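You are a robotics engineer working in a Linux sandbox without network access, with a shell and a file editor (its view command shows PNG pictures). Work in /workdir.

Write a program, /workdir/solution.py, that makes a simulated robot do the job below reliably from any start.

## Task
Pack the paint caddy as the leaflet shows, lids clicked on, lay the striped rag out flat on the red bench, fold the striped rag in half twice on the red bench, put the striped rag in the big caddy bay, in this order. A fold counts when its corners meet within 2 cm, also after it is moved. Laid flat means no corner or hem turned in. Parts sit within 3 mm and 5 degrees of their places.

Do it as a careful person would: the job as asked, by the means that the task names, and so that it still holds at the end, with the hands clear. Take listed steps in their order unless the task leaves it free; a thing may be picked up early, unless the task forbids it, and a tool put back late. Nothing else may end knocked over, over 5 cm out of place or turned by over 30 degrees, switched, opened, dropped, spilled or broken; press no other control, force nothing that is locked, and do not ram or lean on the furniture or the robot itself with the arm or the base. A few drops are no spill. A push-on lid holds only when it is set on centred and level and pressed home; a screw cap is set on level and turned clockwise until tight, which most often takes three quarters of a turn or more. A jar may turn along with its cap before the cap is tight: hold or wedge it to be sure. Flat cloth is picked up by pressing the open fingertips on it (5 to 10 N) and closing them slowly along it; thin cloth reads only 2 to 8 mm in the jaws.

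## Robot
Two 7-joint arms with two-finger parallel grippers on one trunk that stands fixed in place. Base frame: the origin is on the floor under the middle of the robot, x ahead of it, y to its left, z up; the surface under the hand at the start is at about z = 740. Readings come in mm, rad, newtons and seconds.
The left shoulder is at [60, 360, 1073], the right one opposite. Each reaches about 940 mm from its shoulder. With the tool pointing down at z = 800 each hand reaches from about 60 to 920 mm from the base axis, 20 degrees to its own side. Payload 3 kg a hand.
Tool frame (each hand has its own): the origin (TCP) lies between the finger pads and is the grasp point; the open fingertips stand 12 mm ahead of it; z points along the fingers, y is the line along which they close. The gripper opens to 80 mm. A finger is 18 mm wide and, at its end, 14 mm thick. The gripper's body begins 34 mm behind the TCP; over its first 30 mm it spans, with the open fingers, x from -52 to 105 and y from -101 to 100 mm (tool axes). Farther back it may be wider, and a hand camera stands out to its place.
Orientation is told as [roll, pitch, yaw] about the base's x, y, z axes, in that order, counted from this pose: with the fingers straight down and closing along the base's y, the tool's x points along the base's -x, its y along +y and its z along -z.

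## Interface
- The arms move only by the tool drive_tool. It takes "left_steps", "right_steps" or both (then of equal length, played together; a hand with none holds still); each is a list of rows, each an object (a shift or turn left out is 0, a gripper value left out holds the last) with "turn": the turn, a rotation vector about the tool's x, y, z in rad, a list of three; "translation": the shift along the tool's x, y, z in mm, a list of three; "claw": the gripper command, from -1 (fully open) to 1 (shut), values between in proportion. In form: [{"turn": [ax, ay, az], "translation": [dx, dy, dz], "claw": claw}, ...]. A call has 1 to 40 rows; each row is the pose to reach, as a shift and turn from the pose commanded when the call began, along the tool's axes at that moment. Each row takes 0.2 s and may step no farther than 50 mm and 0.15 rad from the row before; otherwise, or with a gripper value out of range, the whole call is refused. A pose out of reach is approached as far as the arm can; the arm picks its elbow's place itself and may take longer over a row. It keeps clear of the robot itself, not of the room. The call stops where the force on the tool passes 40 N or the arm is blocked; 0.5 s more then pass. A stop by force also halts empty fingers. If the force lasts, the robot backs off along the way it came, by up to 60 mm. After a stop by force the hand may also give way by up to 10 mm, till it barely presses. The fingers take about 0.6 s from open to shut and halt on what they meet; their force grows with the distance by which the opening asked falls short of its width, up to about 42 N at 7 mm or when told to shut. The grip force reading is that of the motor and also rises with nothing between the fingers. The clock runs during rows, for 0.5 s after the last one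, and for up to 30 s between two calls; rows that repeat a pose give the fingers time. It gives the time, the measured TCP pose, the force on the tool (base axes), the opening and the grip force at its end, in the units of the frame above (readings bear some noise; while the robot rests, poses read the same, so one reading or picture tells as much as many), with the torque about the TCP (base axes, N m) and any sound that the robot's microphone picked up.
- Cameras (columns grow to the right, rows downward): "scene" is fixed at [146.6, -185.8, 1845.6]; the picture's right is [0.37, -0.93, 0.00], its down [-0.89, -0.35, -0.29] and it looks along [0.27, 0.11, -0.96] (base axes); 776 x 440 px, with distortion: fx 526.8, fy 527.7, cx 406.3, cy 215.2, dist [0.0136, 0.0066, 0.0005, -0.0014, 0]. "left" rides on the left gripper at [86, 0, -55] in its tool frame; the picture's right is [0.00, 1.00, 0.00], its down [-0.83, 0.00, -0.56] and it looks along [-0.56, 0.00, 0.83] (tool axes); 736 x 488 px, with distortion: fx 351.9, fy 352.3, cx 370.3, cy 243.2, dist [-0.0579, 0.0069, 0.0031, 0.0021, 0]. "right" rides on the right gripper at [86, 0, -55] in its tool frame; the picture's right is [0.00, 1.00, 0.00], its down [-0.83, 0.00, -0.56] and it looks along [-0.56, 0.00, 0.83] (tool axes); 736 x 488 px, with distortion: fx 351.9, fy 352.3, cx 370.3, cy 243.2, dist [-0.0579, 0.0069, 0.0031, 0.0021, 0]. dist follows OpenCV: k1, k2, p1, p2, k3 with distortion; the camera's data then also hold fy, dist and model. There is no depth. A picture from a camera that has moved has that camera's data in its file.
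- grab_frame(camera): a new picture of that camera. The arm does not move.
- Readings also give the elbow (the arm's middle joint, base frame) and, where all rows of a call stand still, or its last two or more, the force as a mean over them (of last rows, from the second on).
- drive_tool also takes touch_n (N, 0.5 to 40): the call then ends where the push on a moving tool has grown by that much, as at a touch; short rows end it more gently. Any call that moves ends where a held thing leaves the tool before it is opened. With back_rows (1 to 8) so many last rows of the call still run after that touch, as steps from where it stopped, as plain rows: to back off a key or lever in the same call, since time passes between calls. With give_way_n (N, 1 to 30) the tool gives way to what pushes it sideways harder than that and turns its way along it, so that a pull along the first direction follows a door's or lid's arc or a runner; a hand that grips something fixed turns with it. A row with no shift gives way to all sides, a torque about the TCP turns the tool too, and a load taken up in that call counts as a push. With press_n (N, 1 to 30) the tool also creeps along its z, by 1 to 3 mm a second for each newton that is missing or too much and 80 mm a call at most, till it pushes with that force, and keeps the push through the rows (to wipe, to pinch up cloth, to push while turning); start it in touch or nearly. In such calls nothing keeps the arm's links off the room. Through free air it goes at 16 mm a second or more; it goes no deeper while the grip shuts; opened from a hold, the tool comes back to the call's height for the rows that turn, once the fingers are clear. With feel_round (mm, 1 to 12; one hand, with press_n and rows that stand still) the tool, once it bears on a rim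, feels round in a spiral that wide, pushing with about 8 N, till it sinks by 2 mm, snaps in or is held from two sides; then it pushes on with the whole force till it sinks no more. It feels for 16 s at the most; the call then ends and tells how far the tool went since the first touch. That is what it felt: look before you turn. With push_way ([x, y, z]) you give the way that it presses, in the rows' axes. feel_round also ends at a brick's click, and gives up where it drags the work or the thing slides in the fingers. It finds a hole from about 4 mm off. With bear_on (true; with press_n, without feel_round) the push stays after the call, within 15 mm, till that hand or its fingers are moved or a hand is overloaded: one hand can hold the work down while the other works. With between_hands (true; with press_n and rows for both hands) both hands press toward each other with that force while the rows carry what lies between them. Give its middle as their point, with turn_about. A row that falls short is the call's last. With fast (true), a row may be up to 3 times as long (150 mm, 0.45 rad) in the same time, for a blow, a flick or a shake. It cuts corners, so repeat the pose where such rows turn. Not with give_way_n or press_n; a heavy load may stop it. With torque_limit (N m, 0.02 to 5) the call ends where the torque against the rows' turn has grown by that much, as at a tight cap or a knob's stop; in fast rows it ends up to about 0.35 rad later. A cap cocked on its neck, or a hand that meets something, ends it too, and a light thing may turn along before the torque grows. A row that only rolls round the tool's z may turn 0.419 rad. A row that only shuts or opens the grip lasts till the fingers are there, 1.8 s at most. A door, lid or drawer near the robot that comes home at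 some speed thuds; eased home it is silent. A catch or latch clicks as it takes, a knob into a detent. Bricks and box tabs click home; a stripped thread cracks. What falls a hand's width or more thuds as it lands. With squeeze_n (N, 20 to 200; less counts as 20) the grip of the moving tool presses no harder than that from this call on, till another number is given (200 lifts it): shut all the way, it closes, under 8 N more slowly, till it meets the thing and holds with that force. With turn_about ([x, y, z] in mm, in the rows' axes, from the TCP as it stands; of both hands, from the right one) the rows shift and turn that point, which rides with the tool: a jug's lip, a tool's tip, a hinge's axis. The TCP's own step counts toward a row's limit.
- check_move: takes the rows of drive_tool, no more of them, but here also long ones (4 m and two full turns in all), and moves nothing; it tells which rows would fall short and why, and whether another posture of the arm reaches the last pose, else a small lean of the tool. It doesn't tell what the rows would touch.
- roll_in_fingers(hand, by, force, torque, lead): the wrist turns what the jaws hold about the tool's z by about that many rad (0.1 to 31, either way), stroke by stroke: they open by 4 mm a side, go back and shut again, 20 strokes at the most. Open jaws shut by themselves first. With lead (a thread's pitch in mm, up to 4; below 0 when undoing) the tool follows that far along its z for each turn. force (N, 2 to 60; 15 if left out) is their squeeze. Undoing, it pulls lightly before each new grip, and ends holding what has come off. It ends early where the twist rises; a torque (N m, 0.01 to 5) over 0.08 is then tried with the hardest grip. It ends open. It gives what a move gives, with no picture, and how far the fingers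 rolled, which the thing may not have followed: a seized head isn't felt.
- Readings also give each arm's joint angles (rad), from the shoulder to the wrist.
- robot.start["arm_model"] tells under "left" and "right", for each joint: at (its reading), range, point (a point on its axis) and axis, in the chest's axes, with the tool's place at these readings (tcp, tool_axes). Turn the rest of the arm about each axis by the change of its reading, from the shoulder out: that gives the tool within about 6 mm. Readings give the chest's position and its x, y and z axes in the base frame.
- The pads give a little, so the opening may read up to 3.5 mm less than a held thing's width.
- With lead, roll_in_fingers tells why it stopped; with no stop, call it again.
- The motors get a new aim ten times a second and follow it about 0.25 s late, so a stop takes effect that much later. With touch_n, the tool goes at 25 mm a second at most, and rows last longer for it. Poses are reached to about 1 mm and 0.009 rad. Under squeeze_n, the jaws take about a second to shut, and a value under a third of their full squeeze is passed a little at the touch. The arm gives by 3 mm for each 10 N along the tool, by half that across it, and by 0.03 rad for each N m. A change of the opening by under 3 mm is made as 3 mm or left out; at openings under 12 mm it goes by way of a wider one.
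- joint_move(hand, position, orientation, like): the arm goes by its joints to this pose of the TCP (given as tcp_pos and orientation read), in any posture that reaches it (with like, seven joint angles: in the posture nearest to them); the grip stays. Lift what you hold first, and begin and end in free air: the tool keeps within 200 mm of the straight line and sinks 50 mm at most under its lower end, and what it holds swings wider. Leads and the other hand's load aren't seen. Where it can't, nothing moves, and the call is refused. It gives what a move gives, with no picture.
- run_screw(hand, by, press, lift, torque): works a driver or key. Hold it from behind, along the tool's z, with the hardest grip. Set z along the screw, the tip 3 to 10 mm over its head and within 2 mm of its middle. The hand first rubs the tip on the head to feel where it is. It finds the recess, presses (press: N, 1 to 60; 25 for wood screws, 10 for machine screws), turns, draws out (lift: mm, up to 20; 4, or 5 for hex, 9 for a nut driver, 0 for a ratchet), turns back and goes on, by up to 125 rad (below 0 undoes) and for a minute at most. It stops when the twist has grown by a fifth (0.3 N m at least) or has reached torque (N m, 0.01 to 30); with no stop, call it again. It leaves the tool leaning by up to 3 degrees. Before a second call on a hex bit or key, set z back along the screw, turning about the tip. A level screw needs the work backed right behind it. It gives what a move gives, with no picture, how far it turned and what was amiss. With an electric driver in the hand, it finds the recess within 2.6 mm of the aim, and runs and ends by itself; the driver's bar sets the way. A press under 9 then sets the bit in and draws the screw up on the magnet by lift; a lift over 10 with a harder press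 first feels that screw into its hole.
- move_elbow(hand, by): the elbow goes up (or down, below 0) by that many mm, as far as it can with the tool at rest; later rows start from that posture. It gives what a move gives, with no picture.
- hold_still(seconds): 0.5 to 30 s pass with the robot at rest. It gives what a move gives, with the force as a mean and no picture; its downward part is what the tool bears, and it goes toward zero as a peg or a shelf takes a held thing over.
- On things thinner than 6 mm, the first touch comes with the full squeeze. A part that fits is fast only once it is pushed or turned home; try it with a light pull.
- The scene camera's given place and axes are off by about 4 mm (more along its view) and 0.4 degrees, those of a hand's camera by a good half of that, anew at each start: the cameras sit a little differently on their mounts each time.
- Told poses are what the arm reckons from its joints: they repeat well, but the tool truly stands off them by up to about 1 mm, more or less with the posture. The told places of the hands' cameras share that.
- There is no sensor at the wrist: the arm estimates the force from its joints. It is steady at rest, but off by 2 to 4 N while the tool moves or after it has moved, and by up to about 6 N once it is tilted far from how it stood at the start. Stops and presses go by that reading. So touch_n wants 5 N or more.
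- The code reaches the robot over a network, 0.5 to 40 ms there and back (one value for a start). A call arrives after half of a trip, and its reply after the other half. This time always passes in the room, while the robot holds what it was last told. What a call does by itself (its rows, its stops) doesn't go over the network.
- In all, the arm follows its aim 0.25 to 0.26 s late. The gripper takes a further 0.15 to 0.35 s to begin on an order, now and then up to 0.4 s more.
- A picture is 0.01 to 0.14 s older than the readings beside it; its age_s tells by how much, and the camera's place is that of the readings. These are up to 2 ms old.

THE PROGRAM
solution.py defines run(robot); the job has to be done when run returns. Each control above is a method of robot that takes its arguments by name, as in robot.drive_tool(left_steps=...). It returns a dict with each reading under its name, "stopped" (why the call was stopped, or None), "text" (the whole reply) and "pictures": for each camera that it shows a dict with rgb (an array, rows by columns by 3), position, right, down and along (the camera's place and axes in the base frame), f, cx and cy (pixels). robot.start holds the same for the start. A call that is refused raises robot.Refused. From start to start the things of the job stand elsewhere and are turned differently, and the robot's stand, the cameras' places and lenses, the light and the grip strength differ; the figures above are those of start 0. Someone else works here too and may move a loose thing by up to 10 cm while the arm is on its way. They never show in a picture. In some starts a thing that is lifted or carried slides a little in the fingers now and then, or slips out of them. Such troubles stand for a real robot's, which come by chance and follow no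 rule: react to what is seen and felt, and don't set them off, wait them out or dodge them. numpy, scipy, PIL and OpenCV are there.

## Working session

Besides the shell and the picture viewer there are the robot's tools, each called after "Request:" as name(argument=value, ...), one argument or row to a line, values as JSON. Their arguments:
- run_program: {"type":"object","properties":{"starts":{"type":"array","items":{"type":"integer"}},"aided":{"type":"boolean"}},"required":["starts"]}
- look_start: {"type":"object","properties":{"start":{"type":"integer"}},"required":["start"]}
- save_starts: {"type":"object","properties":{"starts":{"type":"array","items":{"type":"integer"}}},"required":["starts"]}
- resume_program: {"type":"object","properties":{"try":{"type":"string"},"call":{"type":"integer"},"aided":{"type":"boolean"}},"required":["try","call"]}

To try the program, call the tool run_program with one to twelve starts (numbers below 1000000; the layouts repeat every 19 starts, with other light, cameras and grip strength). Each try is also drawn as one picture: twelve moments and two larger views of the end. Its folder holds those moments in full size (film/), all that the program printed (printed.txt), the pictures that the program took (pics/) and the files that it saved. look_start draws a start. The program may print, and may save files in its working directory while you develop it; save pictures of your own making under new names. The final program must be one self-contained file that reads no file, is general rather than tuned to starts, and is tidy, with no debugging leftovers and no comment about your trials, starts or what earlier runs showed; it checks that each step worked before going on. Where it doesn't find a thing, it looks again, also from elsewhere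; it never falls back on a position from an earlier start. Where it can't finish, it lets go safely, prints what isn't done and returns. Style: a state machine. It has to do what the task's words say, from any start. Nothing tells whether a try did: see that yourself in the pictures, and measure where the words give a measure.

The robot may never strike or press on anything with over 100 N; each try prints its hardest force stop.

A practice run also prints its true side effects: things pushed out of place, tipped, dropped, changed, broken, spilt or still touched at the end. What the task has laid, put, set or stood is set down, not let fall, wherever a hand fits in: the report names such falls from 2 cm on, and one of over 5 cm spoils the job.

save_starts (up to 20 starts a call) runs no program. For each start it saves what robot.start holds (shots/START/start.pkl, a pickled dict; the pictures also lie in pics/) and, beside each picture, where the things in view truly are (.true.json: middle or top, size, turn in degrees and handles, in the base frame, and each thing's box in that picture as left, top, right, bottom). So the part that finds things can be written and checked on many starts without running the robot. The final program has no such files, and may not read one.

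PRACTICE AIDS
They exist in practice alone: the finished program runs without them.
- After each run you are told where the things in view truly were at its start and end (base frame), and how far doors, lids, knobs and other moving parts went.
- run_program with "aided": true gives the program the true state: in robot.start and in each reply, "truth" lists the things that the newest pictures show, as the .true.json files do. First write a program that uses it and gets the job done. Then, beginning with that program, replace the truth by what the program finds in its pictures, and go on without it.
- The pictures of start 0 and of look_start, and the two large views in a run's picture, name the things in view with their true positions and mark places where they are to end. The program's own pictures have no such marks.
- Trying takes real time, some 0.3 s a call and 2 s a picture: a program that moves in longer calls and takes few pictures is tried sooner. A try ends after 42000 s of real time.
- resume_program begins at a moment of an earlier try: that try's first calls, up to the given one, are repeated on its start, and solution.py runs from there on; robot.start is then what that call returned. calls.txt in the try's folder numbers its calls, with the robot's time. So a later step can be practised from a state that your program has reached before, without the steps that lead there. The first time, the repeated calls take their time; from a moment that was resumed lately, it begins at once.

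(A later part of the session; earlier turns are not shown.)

Request:
run_program(
  starts=[19,21,28,31,34,35],
  aided=true,
)

```text
start 19: the program ran to its end; ended at 206 s after 154 calls; force stops 1, the hardest at 40 N; side effects: none; picture: runs/004_start19/film.png
truly, at the start (base frame, mm): green sample pot middle [530.0, 365.0, 771.0], turned 177.0 degrees; blue sample pot middle [410.0, 213.0, 771.0], turned 136.0 degrees; yellow sample pot middle [537.0, 228.0, 771.0], turned -88.0 degrees; orange sample pot middle [442.0, 364.0, 771.0], turned -26.0 degrees; sash brush middle [500.0, -127.0, 748.0], turned 77.0 degrees; green pot lid middle [286.0, 138.0, 747.0], turned -69.0 degrees; blue pot lid middle [383.0, -31.0, 747.0], turned -178.0 degrees; yellow pot lid middle [326.0, 266.0, 747.0], turned -95.0 degrees; orange pot lid middle [244.0, -14.0, 747.0], turned 51.0 degrees; striped rag middle [531.0, 46.0, 756.0], its own corners [[411.0, 56.0, 741.0], [492.0, 109.0, 742.0], [686.0, 87.0, 741.0], [578.0, -31.0, 777.0]], 23% lying open; red bench top [570.0, -75.0, 740.0], turned -90.0 degrees; big caddy bay top [415.0, -281.0, 746.0], turned -90.0 degrees; leaflet middle [774.0, -325.0, 873.0], turned -88.0 degrees; paint caddy middle [415.0, -350.0, 758.0], turned -90.0 degrees
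truly, at the end (base frame, mm): green sample pot middle [314.0, -428.0, 777.0], turned 174.0 degrees; blue sample pot middle [381.0, -426.0, 777.0], turned 135.0 degrees; yellow sample pot middle [450.0, -426.0, 777.0], turned -87.0 degrees; orange sample pot middle [517.0, -425.0, 777.0], turned -27.0 degrees; sash brush middle [416.0, -490.0, 768.0], turned -90.0 degrees; green pot lid middle [307.0, -307.0, 753.0], turned -66.0 degrees; blue pot lid middle [381.0, -426.0, 806.0], turned 125.0 degrees; yellow pot lid middle [329.0, 350.0, 747.0], turned -90.0 degrees; orange pot lid middle [244.0, -14.0, 747.0], turned 51.0 degrees; striped rag middle [531.0, 46.0, 756.0], its own corners [[411.0, 56.0, 741.0], [492.0, 109.0, 742.0], [686.0, 87.0, 741.0], [578.0, -31.0, 777.0]], 23% lying open; red bench top [570.0, -75.0, 740.0], turned -90.0 degrees; big caddy bay top [413.0, -283.0, 746.0], turned -89.0 degrees; paint caddy middle [414.0, -352.0, 758.0], turned -89.0 degrees; leaflet middle [774.0, -325.0, 873.0], turned -88.0 degrees

start 21: the program ran to its end; ended at 221 s after 184 calls; force stops 2, the hardest at 107 N; side effects: none; picture: runs/004_start21/film.png
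truly, at the start (base frame, mm): green sample pot middle [553.0, 485.0, 771.0], turned -116.0 degrees; blue sample pot middle [442.0, 314.0, 771.0], turned 169.0 degrees; yellow sample pot middle [570.0, 288.0, 771.0], turned -168.0 degrees; orange sample pot middle [464.0, 459.0, 771.0], turned -19.0 degrees; sash brush middle [495.0, 10.0, 748.0], turned -112.0 degrees; green pot lid middle [351.0, 315.0, 747.0], turned 71.0 degrees; blue pot lid middle [330.0, 97.0, 747.0], turned 6.0 degrees; yellow pot lid middle [344.0, 529.0, 747.0], turned 48.0 degrees; orange pot lid middle [370.0, 209.0, 747.0], turned -10.0 degrees; striped rag middle [627.0, 158.0, 759.0], its own corners [[521.0, 162.0, 741.0], [625.0, 207.0, 741.0], [793.0, 192.0, 741.0], [614.0, 206.0, 794.0]], 23% lying open; red bench top [620.0, 25.0, 740.0], turned -90.0 degrees; big caddy bay top [465.0, -181.0, 746.0], turned -90.0 degrees; paint caddy middle [465.0, -250.0, 758.0], turned -90.0 degrees; leaflet middle [796.0, -240.0, 873.0], turned -98.0 degrees
truly, at the end (base frame, mm): green sample pot middle [362.0, -399.0, 777.0], turned -109.0 degrees; yellow sample pot middle [495.0, -364.0, 777.0], turned -154.0 degrees; orange sample pot middle [561.0, -345.0, 777.0], turned -1.0 degrees; sash brush middle [444.0, -439.0, 783.0], turned -89.0 degrees; green pot lid middle [363.0, -323.0, 769.0], turned 61.0 degrees; blue pot lid middle [430.0, -379.0, 806.0], turned 19.0 degrees; yellow pot lid middle [481.0, -374.0, 818.0], turned 52.0 degrees; orange pot lid middle [561.0, -345.0, 806.0], turned 2.0 degrees; striped rag middle [627.0, 158.0, 759.0], its own corners [[521.0, 162.0, 741.0], [625.0, 207.0, 741.0], [793.0, 192.0, 741.0], [615.0, 206.0, 794.0]], 23% lying open; red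 bench top [620.0, 25.0, 740.0], turned -90.0 degrees; big caddy bay top [425.0, -233.0, 746.0], turned -75.0 degrees; paint caddy middle [443.0, -300.0, 758.0], turned -75.0 degrees; leaflet middle [796.0, -240.0, 873.0], turned -98.0 degrees

start 28: the program ran to its end; ended at 222 s after 184 calls; force stops 0; side effects: none; picture: runs/004_start28/film.png
truly, at the start (base frame, mm): green sample pot middle [479.0, 191.0, 771.0], turned -9.0 degrees; blue sample pot middle [604.0, 316.0, 771.0], turned -62.0 degrees; yellow sample pot middle [380.0, 408.0, 771.0], turned -61.0 degrees; orange sample pot middle [456.0, 80.0, 771.0], turned 76.0 degrees; sash brush middle [486.0, -114.0, 748.0], turned -90.0 degrees; green pot lid middle [582.0, 219.0, 747.0], turned -164.0 degrees; blue pot lid middle [461.0, -21.0, 747.0], turned -41.0 degrees; yellow pot lid middle [524.0, 443.0, 747.0], turned -158.0 degrees; orange pot lid middle [459.0, 313.0, 747.0], turned 36.0 degrees; striped rag middle [631.0, 46.0, 756.0], its own corners [[511.0, 56.0, 741.0], [593.0, 109.0, 742.0], [786.0, 87.0, 741.0], [678.0, -31.0, 777.0]], 23% lying open; red bench top [670.0, -75.0, 740.0], turned -90.0 degrees; big caddy bay top [515.0, -281.0, 746.0], turned -90.0 degrees; paint caddy middle [515.0, -350.0, 758.0], turned -90.0 degrees; leaflet middle [778.0, -428.0, 873.0], turned -91.0 degrees
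truly, at the end (base frame, mm): green sample pot middle [413.0, -424.0, 777.0], turned -8.0 degrees; blue sample pot middle [481.0, -424.0, 777.0], turned -53.0 degrees; yellow sample pot middle [550.0, -424.0, 777.0], turned -53.0 degrees; orange sample pot middle [618.0, -425.0, 777.0], turned 74.0 degrees; sash brush middle [513.0, -487.0, 768.0], turned -90.0 degrees; green pot lid middle [413.0, -424.0, 806.0], turned -165.0 degrees; blue pot lid middle [481.0, -424.0, 806.0], turned -34.0 degrees; yellow pot lid middle [550.0, -424.0, 806.0], turned -158.0 degrees; orange pot lid middle [618.0, -425.0, 806.0], turned 30.0 degrees; striped rag middle [631.0, 46.0, 756.0], its own corners [[511.0, 56.0, 741.0], [593.0, 109.0, 742.0], [786.0, 87.0, 741.0], [678.0, -31.0, 777.0]], 23% lying open; red bench top [670.0, -75.0, 740.0], turned -90.0 degrees; big caddy bay top [515.0, -281.0, 746.0], turned -90.0 degrees; paint caddy middle [515.0, -350.0, 758.0], turned -90.0 degrees; leaflet middle [778.0, -428.0, 873.0], turned -91.0 degrees

start 31: the program ran to its end; ended at 179 s after 148 calls; force stops 0; side effects: none; picture: runs/004_start31/film.png
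truly, at the start (base frame, mm): green sample pot middle [500.0, 158.0, 771.0], turned -104.0 degrees; blue sample pot middle [618.0, 233.0, 771.0], turned 66.0 degrees; yellow sample pot middle [598.0, 116.0, 771.0], turned -61.0 degrees; orange sample pot middle [497.0, 266.0, 771.0], turned -168.0 degrees; sash brush middle [562.0, -145.0, 748.0], turned -86.0 degrees; green pot lid middle [463.0, 66.0, 747.0], turned -178.0 degrees; blue pot lid middle [382.0, -3.0, 747.0], turned -178.0 degrees; yellow pot lid middle [382.0, 168.0, 747.0], turned -109.0 degrees; orange pot lid middle [391.0, 294.0, 747.0], turned -88.0 degrees; striped rag middle [616.0, -42.0, 755.0], its own corners [[494.0, -19.0, 741.0], [579.0, 28.0, 741.0], [743.0, 23.0, 741.0], [742.0, -171.0, 741.0]], 29% lying open; red bench top [670.0, -125.0, 740.0], turned -90.0 degrees; big caddy bay top [515.0, -331.0, 746.0], turned -90.0 degrees; paint caddy middle [515.0, -400.0, 758.0], turned -90.0 degrees; leaflet middle [852.0, -313.0, 873.0], turned -94.0 degrees
truly, at the end (base frame, mm): green sample pot middle [413.0, -474.0, 777.0], turned -111.0 degrees; blue sample pot middle [482.0, -473.0, 777.0], turned 65.0 degrees; yellow sample pot middle [550.0, -476.0, 777.0], turned -65.0 degrees; orange sample pot middle [514.0, 55.0, 771.0], turned 99.0 degrees; sash brush middle [515.0, -538.0, 768.0], turned -90.0 degrees; green pot lid middle [413.0, -474.0, 806.0], turned 170.0 degrees; blue pot lid middle [482.0, -473.0, 806.0], turned 180.0 degrees; yellow pot lid middle [550.0, -476.0, 806.0], turned -110.0 degrees; orange pot lid middle [620.0, -475.0, 783.0], turned -86.0 degrees; striped rag middle [617.0, -44.0, 755.0], its own corners [[499.0, -27.0, 741.0], [579.0, 28.0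, 741.0], [743.0, 23.0, 741.0], [751.0, -173.0, 741.0]], 30% lying open; red bench top [670.0, -125.0, 740.0], turned -90.0 degrees; big caddy bay top [515.0, -330.0, 746.0], turned -90.0 degrees; paint caddy middle [515.0, -399.0, 758.0], turned -90.0 degrees; leaflet middle [852.0, -313.0, 873.0], turned -94.0 degrees

start 34: the program ran to its end; ended at 238 s after 194 calls; force stops 0; side effects: none; picture: runs/004_start34/film.png
truly, at the start (base frame, mm): green sample pot middle [600.0, 513.0, 771.0], turned 169.0 degrees; blue sample pot middle [857.0, 444.0, 771.0], turned 175.0 degrees; yellow sample pot middle [487.0, 220.0, 771.0], turned 29.0 degrees; orange sample pot middle [804.0, 340.0, 771.0], turned -88.0 degrees; sash brush middle [544.0, 30.0, 748.0], turned -99.0 degrees; green pot lid middle [640.0, 424.0, 747.0], turned 7.0 degrees; blue pot lid middle [528.0, 128.0, 747.0], turned -65.0 degrees; yellow pot lid middle [469.0, 567.0, 747.0], turned 144.0 degrees; orange pot lid middle [542.0, 321.0, 747.0], turned -140.0 degrees; striped rag middle [731.0, 196.0, 756.0], its own corners [[611.0, 206.0, 741.0], [693.0, 259.0, 742.0], [886.0, 237.0, 741.0], [778.0, 119.0, 777.0]], 23% lying open; red bench top [770.0, 75.0, 740.0], turned -90.0 degrees; big caddy bay top [615.0, -131.0, 746.0], turned -90.0 degrees; paint caddy middle [615.0, -200.0, 758.0], turned -90.0 degrees
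truly, at the end (base frame, mm): green sample pot middle [512.0, -305.0, 777.0], turned 159.0 degrees; blue sample pot middle [580.0, -303.0, 777.0], turned 170.0 degrees; yellow sample pot middle [648.0, -302.0, 777.0], turned 35.0 degrees; orange sample pot middle [716.0, -303.0, 777.0], turned -100.0 degrees; sash brush middle [613.0, -367.0, 768.0], turned -89.0 degrees; green pot lid middle [512.0, -305.0, 806.0], turned 15.0 degrees; blue pot lid middle [580.0, -303.0, 806.0], turned -71.0 degrees; yellow pot lid middle [648.0, -302.0, 806.0], turned 145.0 degrees; orange pot lid middle [716.0, -303.0, 806.0], turned -139.0 degrees; striped rag middle [731.0, 196.0, 756.0], its own corners [[611.0, 206.0, 741.0], [693.0, 259.0, 742.0], [886.0, 237.0, 741.0], [778.0, 119.0, 777.0]], 23% lying open; red bench top [770.0, 75.0, 740.0], turned -90.0 degrees; big caddy bay top [613.0, -160.0, 746.0], turned -90.0 degrees; paint caddy middle [613.0, -229.0, 758.0], turned -90.0 degrees; leaflet middle [935.0, -250.0, 873.0], turned -86.0 degrees

start 35: the program ran to its end; ended at 206 s after 168 calls; force stops 0; side effects: none; picture: runs/004_start35/film.png
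truly, at the start (base frame, mm): green sample pot middle [728.0, 128.0, 771.0], turned 36.0 degrees; blue sample pot middle [487.0, 106.0, 771.0], turned -89.0 degrees; yellow sample pot middle [514.0, 263.0, 771.0], turned -94.0 degrees; orange sample pot middle [611.0, 190.0, 771.0], turned 124.0 degrees; sash brush middle [615.0, -186.0, 748.0], turned -84.0 degrees; green pot lid middle [428.0, 211.0, 747.0], turned -63.0 degrees; blue pot lid middle [530.0, -100.0, 747.0], turned 18.0 degrees; yellow pot lid middle [624.0, 292.0, 747.0], turned 100.0 degrees; orange pot lid middle [432.0, -90.0, 747.0], turned 167.0 degrees; striped rag middle [699.0, 21.0, 758.0], its own corners [[577.0, 34.0, 741.0], [664.0, 85.0, 741.0], [828.0, 89.0, 741.0], [697.0, 5.0, 786.0]], 22% lying open; red bench top [720.0, -125.0, 740.0], turned -90.0 degrees; big caddy bay top [565.0, -331.0, 746.0], turned -90.0 degrees; paint caddy middle [565.0, -400.0, 758.0], turned -90.0 degrees; leaflet middle [885.0, -395.0, 873.0], turned -99.0 degrees
truly, at the end (base frame, mm): green sample pot middle [463.0, -474.0, 777.0], turned 33.0 degrees; blue sample pot middle [468.0, -281.0, 771.0], turned -124.0 degrees; yellow sample pot middle [515.0, 87.0, 771.0], turned -133.0 degrees; orange sample pot middle [669.0, -476.0, 777.0], turned 124.0 degrees; sash brush middle [566.0, -538.0, 768.0], turned -90.0 degrees; green pot lid middle [463.0, -474.0, 806.0], turned -63.0 degrees; blue pot lid middle [532.0, -476.0, 783.0], turned 24.0 degrees; yellow pot lid middle [600.0, -475.0, 783.0], turned 101.0 degrees; orange pot lid middle [669.0, -476.0, 806.0], turned 165.0 degrees; striped rag middle [699.0, 21.0, 758.0], its own corners [[577.0, 34.0, 741.0], [664.0, 85.0, 741.0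], [828.0, 89.0, 741.0], [697.0, 5.0, 786.0]], 22% lying open; red bench top [720.0, -125.0, 740.0], turned -90.0 degrees; big caddy bay top [565.0, -331.0, 746.0], turned -90.0 degrees; paint caddy middle [565.0, -400.0, 758.0], turned -90.0 degrees; leaflet middle [885.0, -395.0, 873.0], turned -99.0 degrees
```

```bash
cd /workdir; ls runs; grep -H -E "^real|MOVED|Error" runs/004*/printed.txt | cut -c1-250; ls -la --time-style=full-iso runs/004*/solution.py
```

```text
002_start0
003_start0
003_start19
004_start19
004_start21
004_start28
004_start31
004_start34
004_start35
runs/004_start19/printed.txt:real 580.1251096725464
runs/004_start21/printed.txt:real 675.2197411060333
runs/004_start28/printed.txt:real 661.3855464458466
runs/004_start31/printed.txt:MOVED yellow sample pot [598. 116. 787.] {'name': 'yellow sample pot', 'centre': [667.0, 107.0, 771.0], 'size': [52.0, 52.0, 62.0], 'yaw': -62.0, 'tilt': 0, 'foot_top_z': [740.0, 802.0]}
runs/004_start31/printed.txt:MOVED yellow sample pot [667. 107. 787.] {'name': 'yellow sample pot', 'centre': [676.0, 105.0, 771.0], 'size': [52.0, 52.0, 62.0], 'yaw': -63.0, 'tilt': 0, 'foot_top_z': [740.0, 802.0]}
runs/004_start31/printed.txt:real 554.372077703476
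runs/004_start34/printed.txt:real 708.4193165302277
runs/004_start35/printed.txt:MOVED orange sample pot [611. 190. 787.] {'name': 'orange sample pot', 'centre': [606.0, 197.0, 771.0], 'size': [52.0, 52.0, 62.0], 'yaw': 124.0, 'tilt': 0, 'foot_top_z': [740.0, 802.0]}
runs/004_start35/printed.txt:MOVED orange sample pot [606. 197. 787.] {'name': 'orange sample pot', 'centre': [551.0, 265.0, 771.0], 'size': [52.0, 52.0, 62.0], 'yaw': 124.0, 'tilt': 0, 'foot_top_z': [740.0, 802.0]}
runs/004_start35/printed.txt:real 626.855489730835
-rw-r--r-- 1 agent agent 13263 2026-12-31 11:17:11.356266085 +0000 runs/004_start19/solution.py
-rw-r--r-- 1 agent agent 13263 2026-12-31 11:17:11.017530192 +0000 runs/004_start21/solution.py
-rw-r--r-- 1 agent agent 13263 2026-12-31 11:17:07.743948611 +0000 runs/004_start28/solution.py
-rw-r--r-- 1 agent agent 13263 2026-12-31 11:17:11.796886900 +0000 runs/004_start31/solution.py
-rw-r--r-- 1 agent agent 13263 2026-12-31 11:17:12.301149421 +0000 runs/004_start34/solution.py
-rw-r--r-- 1 agent agent 13263 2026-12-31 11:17:11.194414239 +0000 runs/004_start35/solution.py
```

```bash
cd /workdir && cat > dev/lg.sh <<'E'
#!/bin/bash
# compact log
grep -v -E "^PIC|pic (left|right|scene)" $1/printed.txt | sed -E "s/'size': \[[^]]*\], //; s/'foot_top_z'/z/; s/\{'name': //; s/'centre': //; s/\.0([],])/\1/g; s/, /,/g; s/ r=[0-9.]+//" | cut -c1-${2:-230}
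E
chmod +x dev/lg.sh; dev/lg.sh runs/004_start28 | awk '/===== orange sample/,/===== green sample/; /===== blue pot lid/,/===== [a-z]+ pot lid$/; /===== sash/,0' | head -60; dev/lg.sh runs/004_start28 | grep -A16 "===== blue pot lid"; cat runs/004*/printed.txt | grep -o "\['.*" | sed -E 's/[0-9.]+/N/g' | sort | uniq -c | cut -c1-300
```

```text
===== orange sample pot
  #10 t=12.6 R12 [456.1,79.9,869.3] o[-0.002,0.005,0.039] F[1.1,0.7,2.9] w79.9  
  #12 t=13.9 R4 [456.6,80.4,787.1] o[0.002,0.004,0.04] F[1.1,2.3,-0.1] w79.9  
'orange sample pot',[456,80,771],'yaw': 76,'tilt': 0,z: [740,802]}
  #14 t=15.6 R3 [456.5,80.3,787] o[0.002,0.005,0.04] F[1.5,2,-0.4] w51.6  
  #15 t=19.4 R16 [617.5,-425.6,830.4] o[-0.003,-0.003,0] F[0.7,1.5,-0.7] w51.6  
'orange sample pot',[617,-426,815],'yaw': 74,'tilt': 1,z: [783,846]}
  #17 t=20.1 R1 [616.6,-423.5,826.6] o[-0.001,-0.002,0] F[0.7,1.1,-1.2] w51.6  
  #18 t=22.4 R2 [617.3,-423.7,793.1] o[-0.001,-0.002,0] F[-0.2,1.3,-0.4] w51.6 {'touch_n': 8} ["stopped in row 2 (right hand): the force on the tool changed by as much as was asked; the commanded pose now lies on the row's line,as
'orange sample pot',[616,-424,777],'yaw': 74,'tilt': 0,z: [746,808]}
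  #20 t=23.7 R2 [617.4,-423.7,793.2] o[-0.001,-0.002,0] F[0,1.2,1.2] w75.6  
  #21 t=25.0 R4 [616.9,-425.3,890] o[-0.001,-0.003,0] F[-0.3,2,0.8] w75.6  
'orange sample pot',[617,-424,777],'yaw': 74,'tilt': 0,z: [746,808]}
===== green sample pot
===== blue pot lid
===== sash brush
  #172 t=210.4 R9 [474.9,-113.9,870.3] o[0.002,-0.002,-0.003] F[0.1,1.8,1.2] w45.1  
  #174 t=211.7 R4 [475.5,-114.1,754.9] o[0.004,0,-0.003] F[-1.2,1.2,2.6] w45.1  
  #176 t=213.3 R3 [475.5,-113.9,754.9] o[0.005,0,-0.003] F[-0.7,1.8,2.4] w17.3  
  #177 t=216.4 R13 [502.6,-488.3,799.5] o[0.004,-0.002,-0.003] F[1.5,2.4,0.5] w17.3  
'sash brush',[513,-488,792],'yaw': -90,'tilt': 1,z: [784,801]}
  #179 t=217.8 R2 [502.4,-488.1,788.2] o[0.004,0,-0.003] F[1.3,1.8,0.2] w17.3 {'touch_n': 6} ["stopped in row 2 (right hand): the force on the tool changed by as much as was asked; the commanded pose now lies on the row's line,as 
'sash brush',[513,-488,781],'yaw': -90,'tilt': 0,z: [772,790]}
  #181 t=219.1 R2 [502.3,-488.1,788.2] o[0.004,0,-0.003] F[1.5,2.2,0.2] w24.3  
  #182 t=220.4 R4 [503.4,-488.1,890.5] o[0.004,-0.002,-0.003] F[1.3,2.1,0.6] w24.3  
  #183 t=222.2 R6 [544.5,-399.5,1000.5] o[-0.005,0.496,-0.007] F[0.7,-0.8,-0.2] w24.3  
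{'green sample pot': 'green sample pot',[413,-424,777],'yaw': -8,'tilt': 0,z: [746,808]},'blue sample pot': {'name': 'blue sample pot','centre': [481,-424,777],'size': [52,52,62],'yaw': -53,'tilt': 0,'foot_top_z': [746,808]},'yell
real 661.3855464458466
                                                                                                                                                                                                                                      
===== blue pot lid
  #82 t=104.0 R11 [459,-20.9,870.1] o[-0.003,0,-0.098] F[0.9,1.1,-0.5] w79.9  
  #84 t=105.5 R5 [459,-20.7,754.7] o[-0.002,0,-0.098] F[1,1.5,0.2] w79.9  
'blue pot lid',[461,-21,747],'yaw': -41,'tilt': 0,z: [740,755]}
  #86 t=107.2 R3 [458.8,-20.7,754.2] o[-0.002,0,-0.098] F[0.6,2.1,-0.1] w57.2  
  #87 t=110.4 R13 [481.2,-425.4,830.4] o[0,-0.004,0.003] F[1.4,1.5,1.5] w57.2  
'blue pot lid',[484,-425,823],'yaw': -35,'tilt': 0,z: [816,831]}
  #89 t=111.1 R1 [477.4,-425.1,826.4] o[0,-0.004,0.003] F[1.1,2.4,1.4] w57.2  
  #90 t=112.5 R2 [478.1,-425.4,813.5] o[0,-0.004,0.003] F[0.9,2.8,1.9] w57.2 {'touch_n': 6} ["stopped in row 2 (right hand): the force on the tool changed by as much as was asked; the commanded pose now lies on the row's line,as f
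'blue pot lid',[481,-425,807],'yaw': -35,'tilt': 0,z: [799,815]}
  #92 t=114.1 R5 [478.9,-425.4,808.2] o[0.002,-0.012,0.004] F[-6.9,0.4,29] w57.2 {'press_n': 30} ['heard: snap']
'blue pot lid',[481,-425,806],'yaw': -35,'tilt': 0,z: [798,813]}
  #94 t=116.0 R2 [479.2,-425.2,807.5] o[0.002,-0.012,0.004] F[-1.7,0.9,1.7] w76.1  
  #95 t=117.3 R4 [480.9,-424.4,879.5] o[0,0,0.004] F[0.5,0.6,0.8] w76.1  
'blue pot lid',[481,-425,806],'yaw': -35,'tilt': 0,z: [798,813]}
===== green pot lid
  #97 t=119.4 L8 [581.5,219.4,869.2] o[0.005,-0.002,-0.061] F[-2.1,2.1,-0.5] w78.3  
      4 ['heard: snap', "stopped in row N (right hand): the force on the tool changed by as much as was asked; the commanded pose now lies on the row's line, as far along as the tool got"]
      1 ['heard: snap', 'stops so far: N, the hardest at N N', "stopped in row N (right hand): the force on the tool changed by as much as was asked; the commanded pose now lies on the row's line, as far along as the tool got"]
     11 ['heard: snap']
      4 ['right hand out of reach, approached as far as the arm can: row N (row N: joint N at its end (N is at the shoulder); short by N mm and N rad)', 'stops so far: N, the hardest at N N']
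      2 ['right hand out of reach, approached as far as the arm can: row N (row N: joint N, N at its end (N is at the shoulder); short by N mm and N rad)']
      2 ['right hand out of reach, approached as far as the arm can: row N (row N: the arm is stretched; short by N mm and N rad)', 'stops so far: N, the hardest at N N']
      2 ['right hand out of reach, approached as far as the arm can: row N (row N: the arm is stretched; short by N mm and N rad)']
      9 ['right hand out of reach, approached as far as the arm can: row N (row N: the arm would meet the other arm; short by N mm and N rad)']
      1 ['stopped in row N (right hand): the held thing left the tool; the commanded pose is now the measured one']
      1 ['stops so far: N, the hardest at N N', "stopped in row N (left hand): the force on the tool changed by as much as was asked; the commanded pose now lies on the row's line, as far along as the tool got"]
      3 ['stops so far: N, the hardest at N N', "stopped in row N (right hand): the force on the tool changed by as much as was asked; the commanded pose now lies on the row's line, as far along as the tool got"]
      3 ['stops so far: N, the hardest at N N', 'stopped in row N (right hand): the force on the tool passed its limit at N N (the readings are from after the stop); the commanded pose is now the measured one']
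     47 ['stops so far: N, the hardest at N N']
```

```bash
cd /workdir && echo S31; dev/lg.sh runs/004_start31 200| grep -A12 "===== orange sample"; echo S35; dev/lg.sh runs/004_start35 200| grep -A8 "===== blue sample"; echo S19;  dev/lg.sh runs/004_start19 200| grep -A7 -E "===== (orange|green|yellow) pot lid"; echo S21; dev/lg.sh runs/004_start21 300| grep -B3 -A1 -E "passed|overload|force on"
```

```text
S31
===== orange sample pot
  #40 t=47.8 R18 [497.4,266.3,871.1] o[-0.004,-0.002,-0.037] F[0.8,0.3,-0.3] w79.9  
  #42 t=49.1 R4 [496.8,266.7,788.7] o[0,-0.001,-0.036] F[0.2,0.5,-0.4] w79.9  
'orange sample pot',[497,266,771],'yaw': -168,'tilt': 0,z: [740,802]}
  #44 t=50.7 R3 [496.9,266.6,788] o[-0.002,-0.001,-0.036] F[0.4,0.3,-0.1] w51.3  
  #45 t=52.0 R21 [500.5,247.1,883.9] o[0,-0.001,-0.036] F[0.3,-0.4,-1.1] w51.3  ['right hand out of reach,approached as far as the arm can: row 4 (row 4: the arm would meet the other arm; short by 33.
'orange sample pot',[501,247,867],'yaw': -168,'tilt': 0,z: [836,898]}
  #47 t=52.7 R17 [500.8,247.3,883.1] o[0,-0.001,-0.036] F[0.2,-0.5,-1.4] w51.3  ['right hand out of reach,approached as far as the arm can: row 1 (row 1: the arm would meet the other arm; short by 19.
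  #48 t=57.0 R4 [501,247.1,789.4] o[0,-0.003,-0.036] F[0.1,-0.1,-0.8] w51.3 {'touch_n': 8} 
'orange sample pot',[501,247,772],'yaw': -168,'tilt': 0,z: [741,803]}
  #50 t=58.3 R2 [501,247.1,789.5] o[0,-0.003,-0.036] F[-0.1,0.1,0.4] w76.5  
  #51 t=62.2 R17 [615.1,-476.1,889] o[0,-0.001,-0.035] F[0.4,1.8,-0.1] w76.5  
'orange sample pot',[514,55,771],'yaw': 99,'tilt': 0,z: [740,802]}
S35
===== blue sample pot
  #10 t=13.1 R14 [487.3,105.8,869.8] o[-0.005,0,0.026] F[0.5,-1,-0.8] w80.0  
  #12 t=14.4 R4 [486.7,105.3,786.6] o[-0.004,0,0.028] F[-0.9,-0.3,-0.6] w80.0  
'blue sample pot',[487,106,771],'yaw': -89,'tilt': 0,z: [740,802]}
  #14 t=16.1 R3 [486.6,105.4,786.5] o[-0.004,0,0.028] F[-0.9,-0.4,-0.9] w52.0  
  #15 t=19.3 R17 [522.7,-367.7,881.5] o[-0.002,0.001,0.005] F[-2.9,-1.7,-3.5] w43.0  ['stopped in row 13 (right hand): the held thing left the tool; the commanded pose is now the measured one']
'blue sample pot',[517,-266,785],'yaw': -90,'tilt': 44,z: [745,825]}
  #17 t=21.0 R6 [536.8,-576.5,877.4] o[-0.002,0.003,0.005] F[-1.4,0.3,1.9] w43.0  
  #18 t=25.1 R4 [536.9,-576.3,789.5] o[-0.004,0.001,0.005] F[-3,-1.2,-0.6] w43.0 {'touch_n': 8} 
S19
===== orange pot lid
  #82 t=111.7 R11 [311.7,-414.6,889.7] o[0,0,0.002] F[-1,-0.3,-0.2] w79.8  ['right hand out of reach,approached as far as the arm can: row 1 (row 1: joint 2,4 at its end (1 is at the shoulder); short 
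  #84 t=112.5 R11 [312.2,-406.4,886.8] o[0.001,0,0.002] F[-0.2,-1,-0.2] w79.8  ['right hand out of reach,approached as far as the arm can: row 1 (row 1: joint 2,4 at its end (1 is at the shoulder); sh
'orange pot lid',[244,-14,747],'yaw': 51,'tilt': 0,z: [740,755]}
  #86 t=114.2 R3 [312.3,-406.5,886.8] o[0.007,0.007,0.002] F[-0.6,-1.8,0.7] w48.8  
  #87 t=116.4 R8 [516.4,-425.4,828.4] o[0.005,0.007,0.004] F[-0.4,-0.2,0.2] w48.8  
'orange pot lid',[244,-14,747],'yaw': 51,'tilt': 0,z: [740,755]}
  #89 t=119.5 R12 [748.6,-774.4,824.3] o[0.004,0.003,0] F[-1.1,0.4,0.4] w48.8  ['right hand out of reach,approached as far as the arm can: row 10 (row 10: the arm is stretched; short by 17.0 mm and 0.
--
===== green pot lid
  #112 t=146.5 R14 [286.1,137.7,867.9] o[-0.003,0,-0.05] F[-0.7,-0.5,0.6] w80.0  ['stops so far: 1,the hardest at 40 N']
  #114 t=148.0 R5 [286.3,137.1,752.5] o[0,0.002,-0.058] F[-0.7,-1.3,1.7] w80.0  ['stops so far: 1,the hardest at 40 N']
'green pot lid',[286,138,747],'yaw': -69,'tilt': 0,z: [740,755]}
  #116 t=149.6 R3 [286.2,137.1,752.5] o[0,0,-0.058] F[0.1,-0.9,3.8] w57.2  ['stops so far: 1,the hardest at 40 N']
  #117 t=152.9 R16 [309.3,-294.5,848.8] o[-0.005,0.002,-0.012] F[0.6,-0.8,-1.4] w57.2  ['right hand out of reach,approached as far as the arm can: row 13 (row 13: joint 4 at its end (1 is at the shoul
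'green pot lid',[309,-295,844],'yaw': -66,'tilt': 0,z: [836,852]}
  #119 t=153.7 R5 [310.5,-303.2,847.5] o[-0.005,0,-0.01] F[-0.5,-0.7,0.3] w57.2  ['right hand out of reach,approached as far as the arm can: row 1 (row 1: joint 4 at its end (1 is at the shoulder); sh
--
===== yellow pot lid
  #127 t=161.7 R16 [315.3,-364.3,839.9] o[-0.005,0.011,-0.009] F[-0.3,-0.7,-0.5] w80.0  ['right hand out of reach,approached as far as the arm can: row 1 (row 1: joint 4 at its end (1 is at the should
  #129 t=165.4 R15 [327.4,265.8,754.4] o[-0.007,0.012,-0.009] F[-0.5,-2.1,0.3] w80.0  ['stops so far: 1,the hardest at 40 N']
'yellow pot lid',[329,350,747],'yaw': -90,'tilt': 0,z: [740,755]}
  #131 t=167.0 R3 [327.4,265.8,754.5] o[-0.007,0.012,-0.009] F[-0.7,-2,0.3] w49.0  ['stops so far: 1,the hardest at 40 N']
  #132 t=172.1 R19 [448.1,-427,830.4] o[-0.002,0,-0.003] F[-0.7,0.1,0.7] w49.0  ['stops so far: 1,the hardest at 40 N']
'yellow pot lid',[329,350,747],'yaw': -90,'tilt': 0,z: [740,755]}
  #134 t=176.6 R18 [534.6,-1011.3,827.6] o[0,-0.002,-0.003] F[-0.3,-0.4,0] w49.0  ['right hand out of reach,approached as far as the arm can: row 14 (row 14: the arm is stretched; short by 41.0 mm and
S21
  #14 t=15.1 L3 [442.1,314.2,786.7] o[-0.004,0,0.082] F[-0.4,1.9,-1.4] w51.6  
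  #15 t=18.2 L13 [674.8,8.3,793.3] o[0,0,0] F[0,0.7,-3.1] w51.6  
'blue sample pot',[674,9,777],'yaw': 164,'tilt': 0,z: [746,808]}
  #17 t=19.4 L1 [675.2,8.6,786.6] o[0,0,0] F[-0.5,1.5,-0.7] w51.6 {'touch_n': 6} ["stopped in row 1 (left hand): the force on the tool changed by as much as was asked; the commanded pose now lies on the row's line,as far along as the tool got"]
  #18 t=20.9 L2 [674.5,9,786.7] o[0,0,0] F[-0.4,0.9,-1.2] w77.8  
--
  #25 t=33.1 R14 [430.4,-325.4,831.2] o[0,0,0.004] F[0.6,-0.2,-1.7] w51.0  
'blue sample pot',[430,-325,816],'yaw': 168,'tilt': 0,z: [785,847]}
  #27 t=33.8 R1 [432,-324.6,826.7] o[0,0.002,0.004] F[2.1,-0.4,-1.9] w51.0  
  #28 t=36.1 R2 [432.2,-324.7,792] o[0,0,0.004] F[0.5,1.8,-1.1] w51.0 {'touch_n': 8} ["stopped in row 2 (right hand): the force on the tool changed by as much as was asked; the commanded pose now lies on the row's line,as far along as the tool got"]
'blue sample pot',[432,-325,777],'yaw': 168,'tilt': 0,z: [746,808]}
--
  #37 t=43.4 L3 [570.3,288.9,785.8] o[-0.004,-0.002,0.059] F[0.5,0.2,-0.2] w51.3  
  #38 t=46.4 L12 [675.8,10.7,793.1] o[0.002,0.002,-0.002] F[-0.9,0.4,-0.4] w51.3  
'yellow sample pot',[675,11,778],'yaw': -170,'tilt': 0,z: [747,809]}
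  #40 t=47.5 L1 [675.3,10.9,785.8] o[0.003,0.002,-0.002] F[0.2,0.4,-0.6] w51.3 {'touch_n': 6} ["stopped in row 1 (left hand): the force on the tool changed by as much as was asked; the commanded pose now lies on the row's line,as far along as the tool got"]
  #41 t=48.8 L2 [675.2,11,785.8] o[0.002,0.002,-0.002] F[-0.1,0.7,-0.5] w78.3  
--
  #48 t=61.1 R13 [498.6,-326,830.8] o[-0.002,-0.002,-0.005] F[0.8,0.8,-1.5] w51.3  
'yellow sample pot',[498,-326,815],'yaw': -167,'tilt': 0,z: [784,846]}
  #50 t=61.8 R1 [499.5,-324.6,827.4] o[-0.002,-0.002,-0.005] F[-0.7,1.3,-1.8] w51.3  
  #51 t=64.1 R2 [500.1,-324.9,793.1] o[-0.002,-0.002,-0.005] F[1.9,-0.4,1.7] w51.3 {'touch_n': 8} ["stopped in row 2 (right hand): the force on the tool changed by as much as was asked; the commanded pose now lies on the row's line,as far along as the tool got"]
'yellow sample pot',[500,-325,777],'yaw': -168,'tilt': 0,z: [746,808]}
--
  #71 t=89.0 R13 [566.9,-325,830.6] o[0.007,0.002,0.003] F[-0.2,-1,-1.7] w51.8  
'orange sample pot',[569,-325,815],'yaw': -17,'tilt': 1,z: [784,846]}
  #73 t=89.7 R1 [564.9,-323.9,827] o[0.007,0.003,0.003] F[0.7,0.7,-2.1] w51.8  
  #74 t=91.9 R2 [564.9,-324.4,793] o[0.007,0.003,0.002] F[-0.6,1.2,-2.2] w51.8 {'touch_n': 8} ["stopped in row 2 (right hand): the force on the tool changed by as much as was asked; the commanded pose now lies on the row's line,as far along as the tool got"]
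'orange sample pot',[567,-324,777],'yaw': -17,'tilt': 0,z: [746,808]}
--
  #94 t=117.9 R15 [362,-324.9,830.6] o[-0.002,-0.002,0.001] F[0.7,1.7,-1.1] w51.8  
'green sample pot',[363,-325,816],'yaw': -116,'tilt': 0,z: [785,847]}
  #96 t=118.6 R1 [362.8,-325.3,826.9] o[-0.002,0,0.001] F[1.2,-0.9,-1.4] w51.8  
  #97 t=120.9 R2 [363.1,-325.1,791.5] o[-0.002,0,0.001] F[1.8,-0.6,-2.5] w51.8 {'touch_n': 8} ["stopped in row 2 (right hand): the force on the tool changed by as much as was asked; the commanded pose now lies on the row's line,as far along as the tool got"]
'green sample pot',[364,-325,777],'yaw': -116,'tilt': 0,z: [746,808]}
--
  #107 t=133.0 R14 [430.2,-325.5,829.8] o[-0.005,0,0.003] F[0.3,1,-0.9] w57.0  
'blue pot lid',[431,-325,825],'yaw': 4,'tilt': 0,z: [817,833]}
  #109 t=133.7 R1 [430.7,-325.5,826.1] o[-0.005,0.001,0.003] F[1.3,0.4,0.6] w57.0  
  #110 t=135.2 R2 [431.2,-324.9,810.9] o[-0.005,0.001,0.003] F[-0.1,-0.4,-1.8] w57.0 {'touch_n': 6} ['heard: snap',"stopped in row 2 (right hand): the force on the tool changed by as much as was asked; the commanded pose now lies on the row's line,as far along as the tool got"]
'blue pot lid',[431,-325,806],'yaw': 4,'tilt': 0,z: [798,814]}
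--
  #122 t=150.2 R16 [568.1,-326,830.5] o[-0.005,-0.002,-0.004] F[1.4,1.3,-0.7] w57.2  
'orange pot lid',[566,-326,825],'yaw': -14,'tilt': 0,z: [818,833]}
  #124 t=151.0 R1 [568.4,-324.2,826.1] o[-0.005,-0.002,-0.004] F[2.6,0.8,-0.7] w57.2  
  #125 t=152.5 R2 [568.6,-324.6,811.8] o[-0.005,-0.002,-0.004] F[0.9,1.9,0] w57.2 {'touch_n': 6} ["stopped in row 2 (right hand): the force on the tool changed by as much as was asked; the commanded pose now lies on the row's line,as far along as the tool got"]
'orange pot lid',[566,-325,807],'yaw': -14,'tilt': 0,z: [799,815]}
--
  #139 t=170.6 R15 [362.3,-324.9,815.1] o[0,0,-0.031] F[-0.2,5,1.1] w56.7  
  #140 t=171.5 R1 [363,-325.5,805.2] o[-0.002,0,-0.033] F[0.7,6.5,1.2] w56.7 {'touch_n': 6} 
'green pot lid',[364,-325,799],'yaw': 71,'tilt': 0,z: [791,806]}
  #142 t=172.5 R5 [363.5,-325.6,803.6] o[-0.009,0,-0.035] F[1.7,2.8,-0.3] w56.7 {'press_n': 30} ['stops so far: 1,the hardest at 107 N','stopped in row 3 (right hand): the force on the tool passed its limit at 107 N (the readings are from after the stop); the commanded pose is now the measured one']
'green pot lid',[364,-326,797],'yaw': 71,'tilt': 1,z: [789,805]}
  #144 t=173.1 R2 [363.4,-324.5,802.4] o[-0.005,0.002,-0.033] F[-0.9,6.1,2] w74.8  ['stops so far: 2,the hardest at 107 N','stopped in row 1 (right hand): the force on the tool passed its limit at 40 N (the readings are from after the stop); the commanded pose is now the measured one']
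  #145 t=174.3 R4 [362.7,-326,889.4] o[-0.003,0,-0.033] F[1.4,-0.3,0] w57.0  ['stops so far: 2,the hardest at 107 N']
--
  #151 t=179.4 L3 [342.5,526.7,752.4] o[-0.002,0,-0.053] F[-0.9,1.1,0.1] w56.7  ['stops so far: 2,the hardest at 107 N']
  #152 t=183.7 L18 [677.5,11.2,760.2] o[-0.004,-0.003,0.01] F[-0.6,0,-0.3] w56.7  ['stops so far: 2,the hardest at 107 N']
'yellow pot lid',[680,11,755],'yaw': 52,'tilt': 0,z: [748,763]}
  #154 t=185.0 L1 [677.3,11.4,752.2] o[-0.002,-0.003,0.01] F[-0.9,0,0.5] w56.7 {'touch_n': 6} ['stops so far: 2,the hardest at 107 N',"stopped in row 1 (left hand): the force on the tool changed by as much as was asked; the commanded pose now lies on the row's line,as far along as the tool got"]
  #155 t=186.3 L2 [677.3,11.4,752.2] o[-0.002,-0.003,0.01] F[-1.4,-0.1,0] w77.5  ['stops so far: 2,the hardest at 107 N']
--
  #162 t=199.3 R14 [476.4,-377.2,829.6] o[0,0,-0.005] F[1.7,-0.8,-0.5] w56.4  ['stops so far: 2,the hardest at 107 N']
'yellow pot lid',[476,-377,823],'yaw': 55,'tilt': 0,z: [815,830]}
  #164 t=200.0 R1 [478.1,-376.6,827.2] o[-0.002,0.002,-0.005] F[-0.2,-0.8,1.9] w56.7  ['stops so far: 2,the hardest at 107 N']
  #165 t=200.8 R2 [477.8,-376.6,826.7] o[0.002,0,-0.005] F[0.4,0.9,-1.8] w56.4 {'touch_n': 6} ['stops so far: 2,the hardest at 107 N',"stopped in row 1 (right hand): the force on the tool changed by as much as was asked; the commanded pose now lies on the row's line,as far along as the tool got"]
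'yellow pot lid',[477,-376,820],'yaw': 55,'tilt': 4,z: [810,830]}
--
  #176 t=211.0 R3 [484.4,14.6,756.3] o[0,-0.004,-0.382] F[0.6,-0.2,-1.6] w17.3  ['stops so far: 2,the hardest at 107 N']
  #177 t=214.5 R15 [430.5,-439.4,799.9] o[0.003,0,-0.001] F[-0.4,0.4,-1.6] w17.3  ['stops so far: 2,the hardest at 107 N']
'sash brush',[442,-439,792],'yaw': -90,'tilt': 0,z: [783,800]}
  #179 t=215.5 R2 [430.9,-439.6,797.8] o[0.005,-0.002,-0.003] F[1.5,-2.9,0.1] w17.3 {'touch_n': 6} ['stops so far: 2,the hardest at 107 N',"stopped in row 1 (right hand): the force on the tool changed by as much as was asked; the commanded pose now lies on the row's line,as far along as the tool got
'sash brush',[443,-440,789],'yaw': -90,'tilt': 0,z: [780,798]}
```

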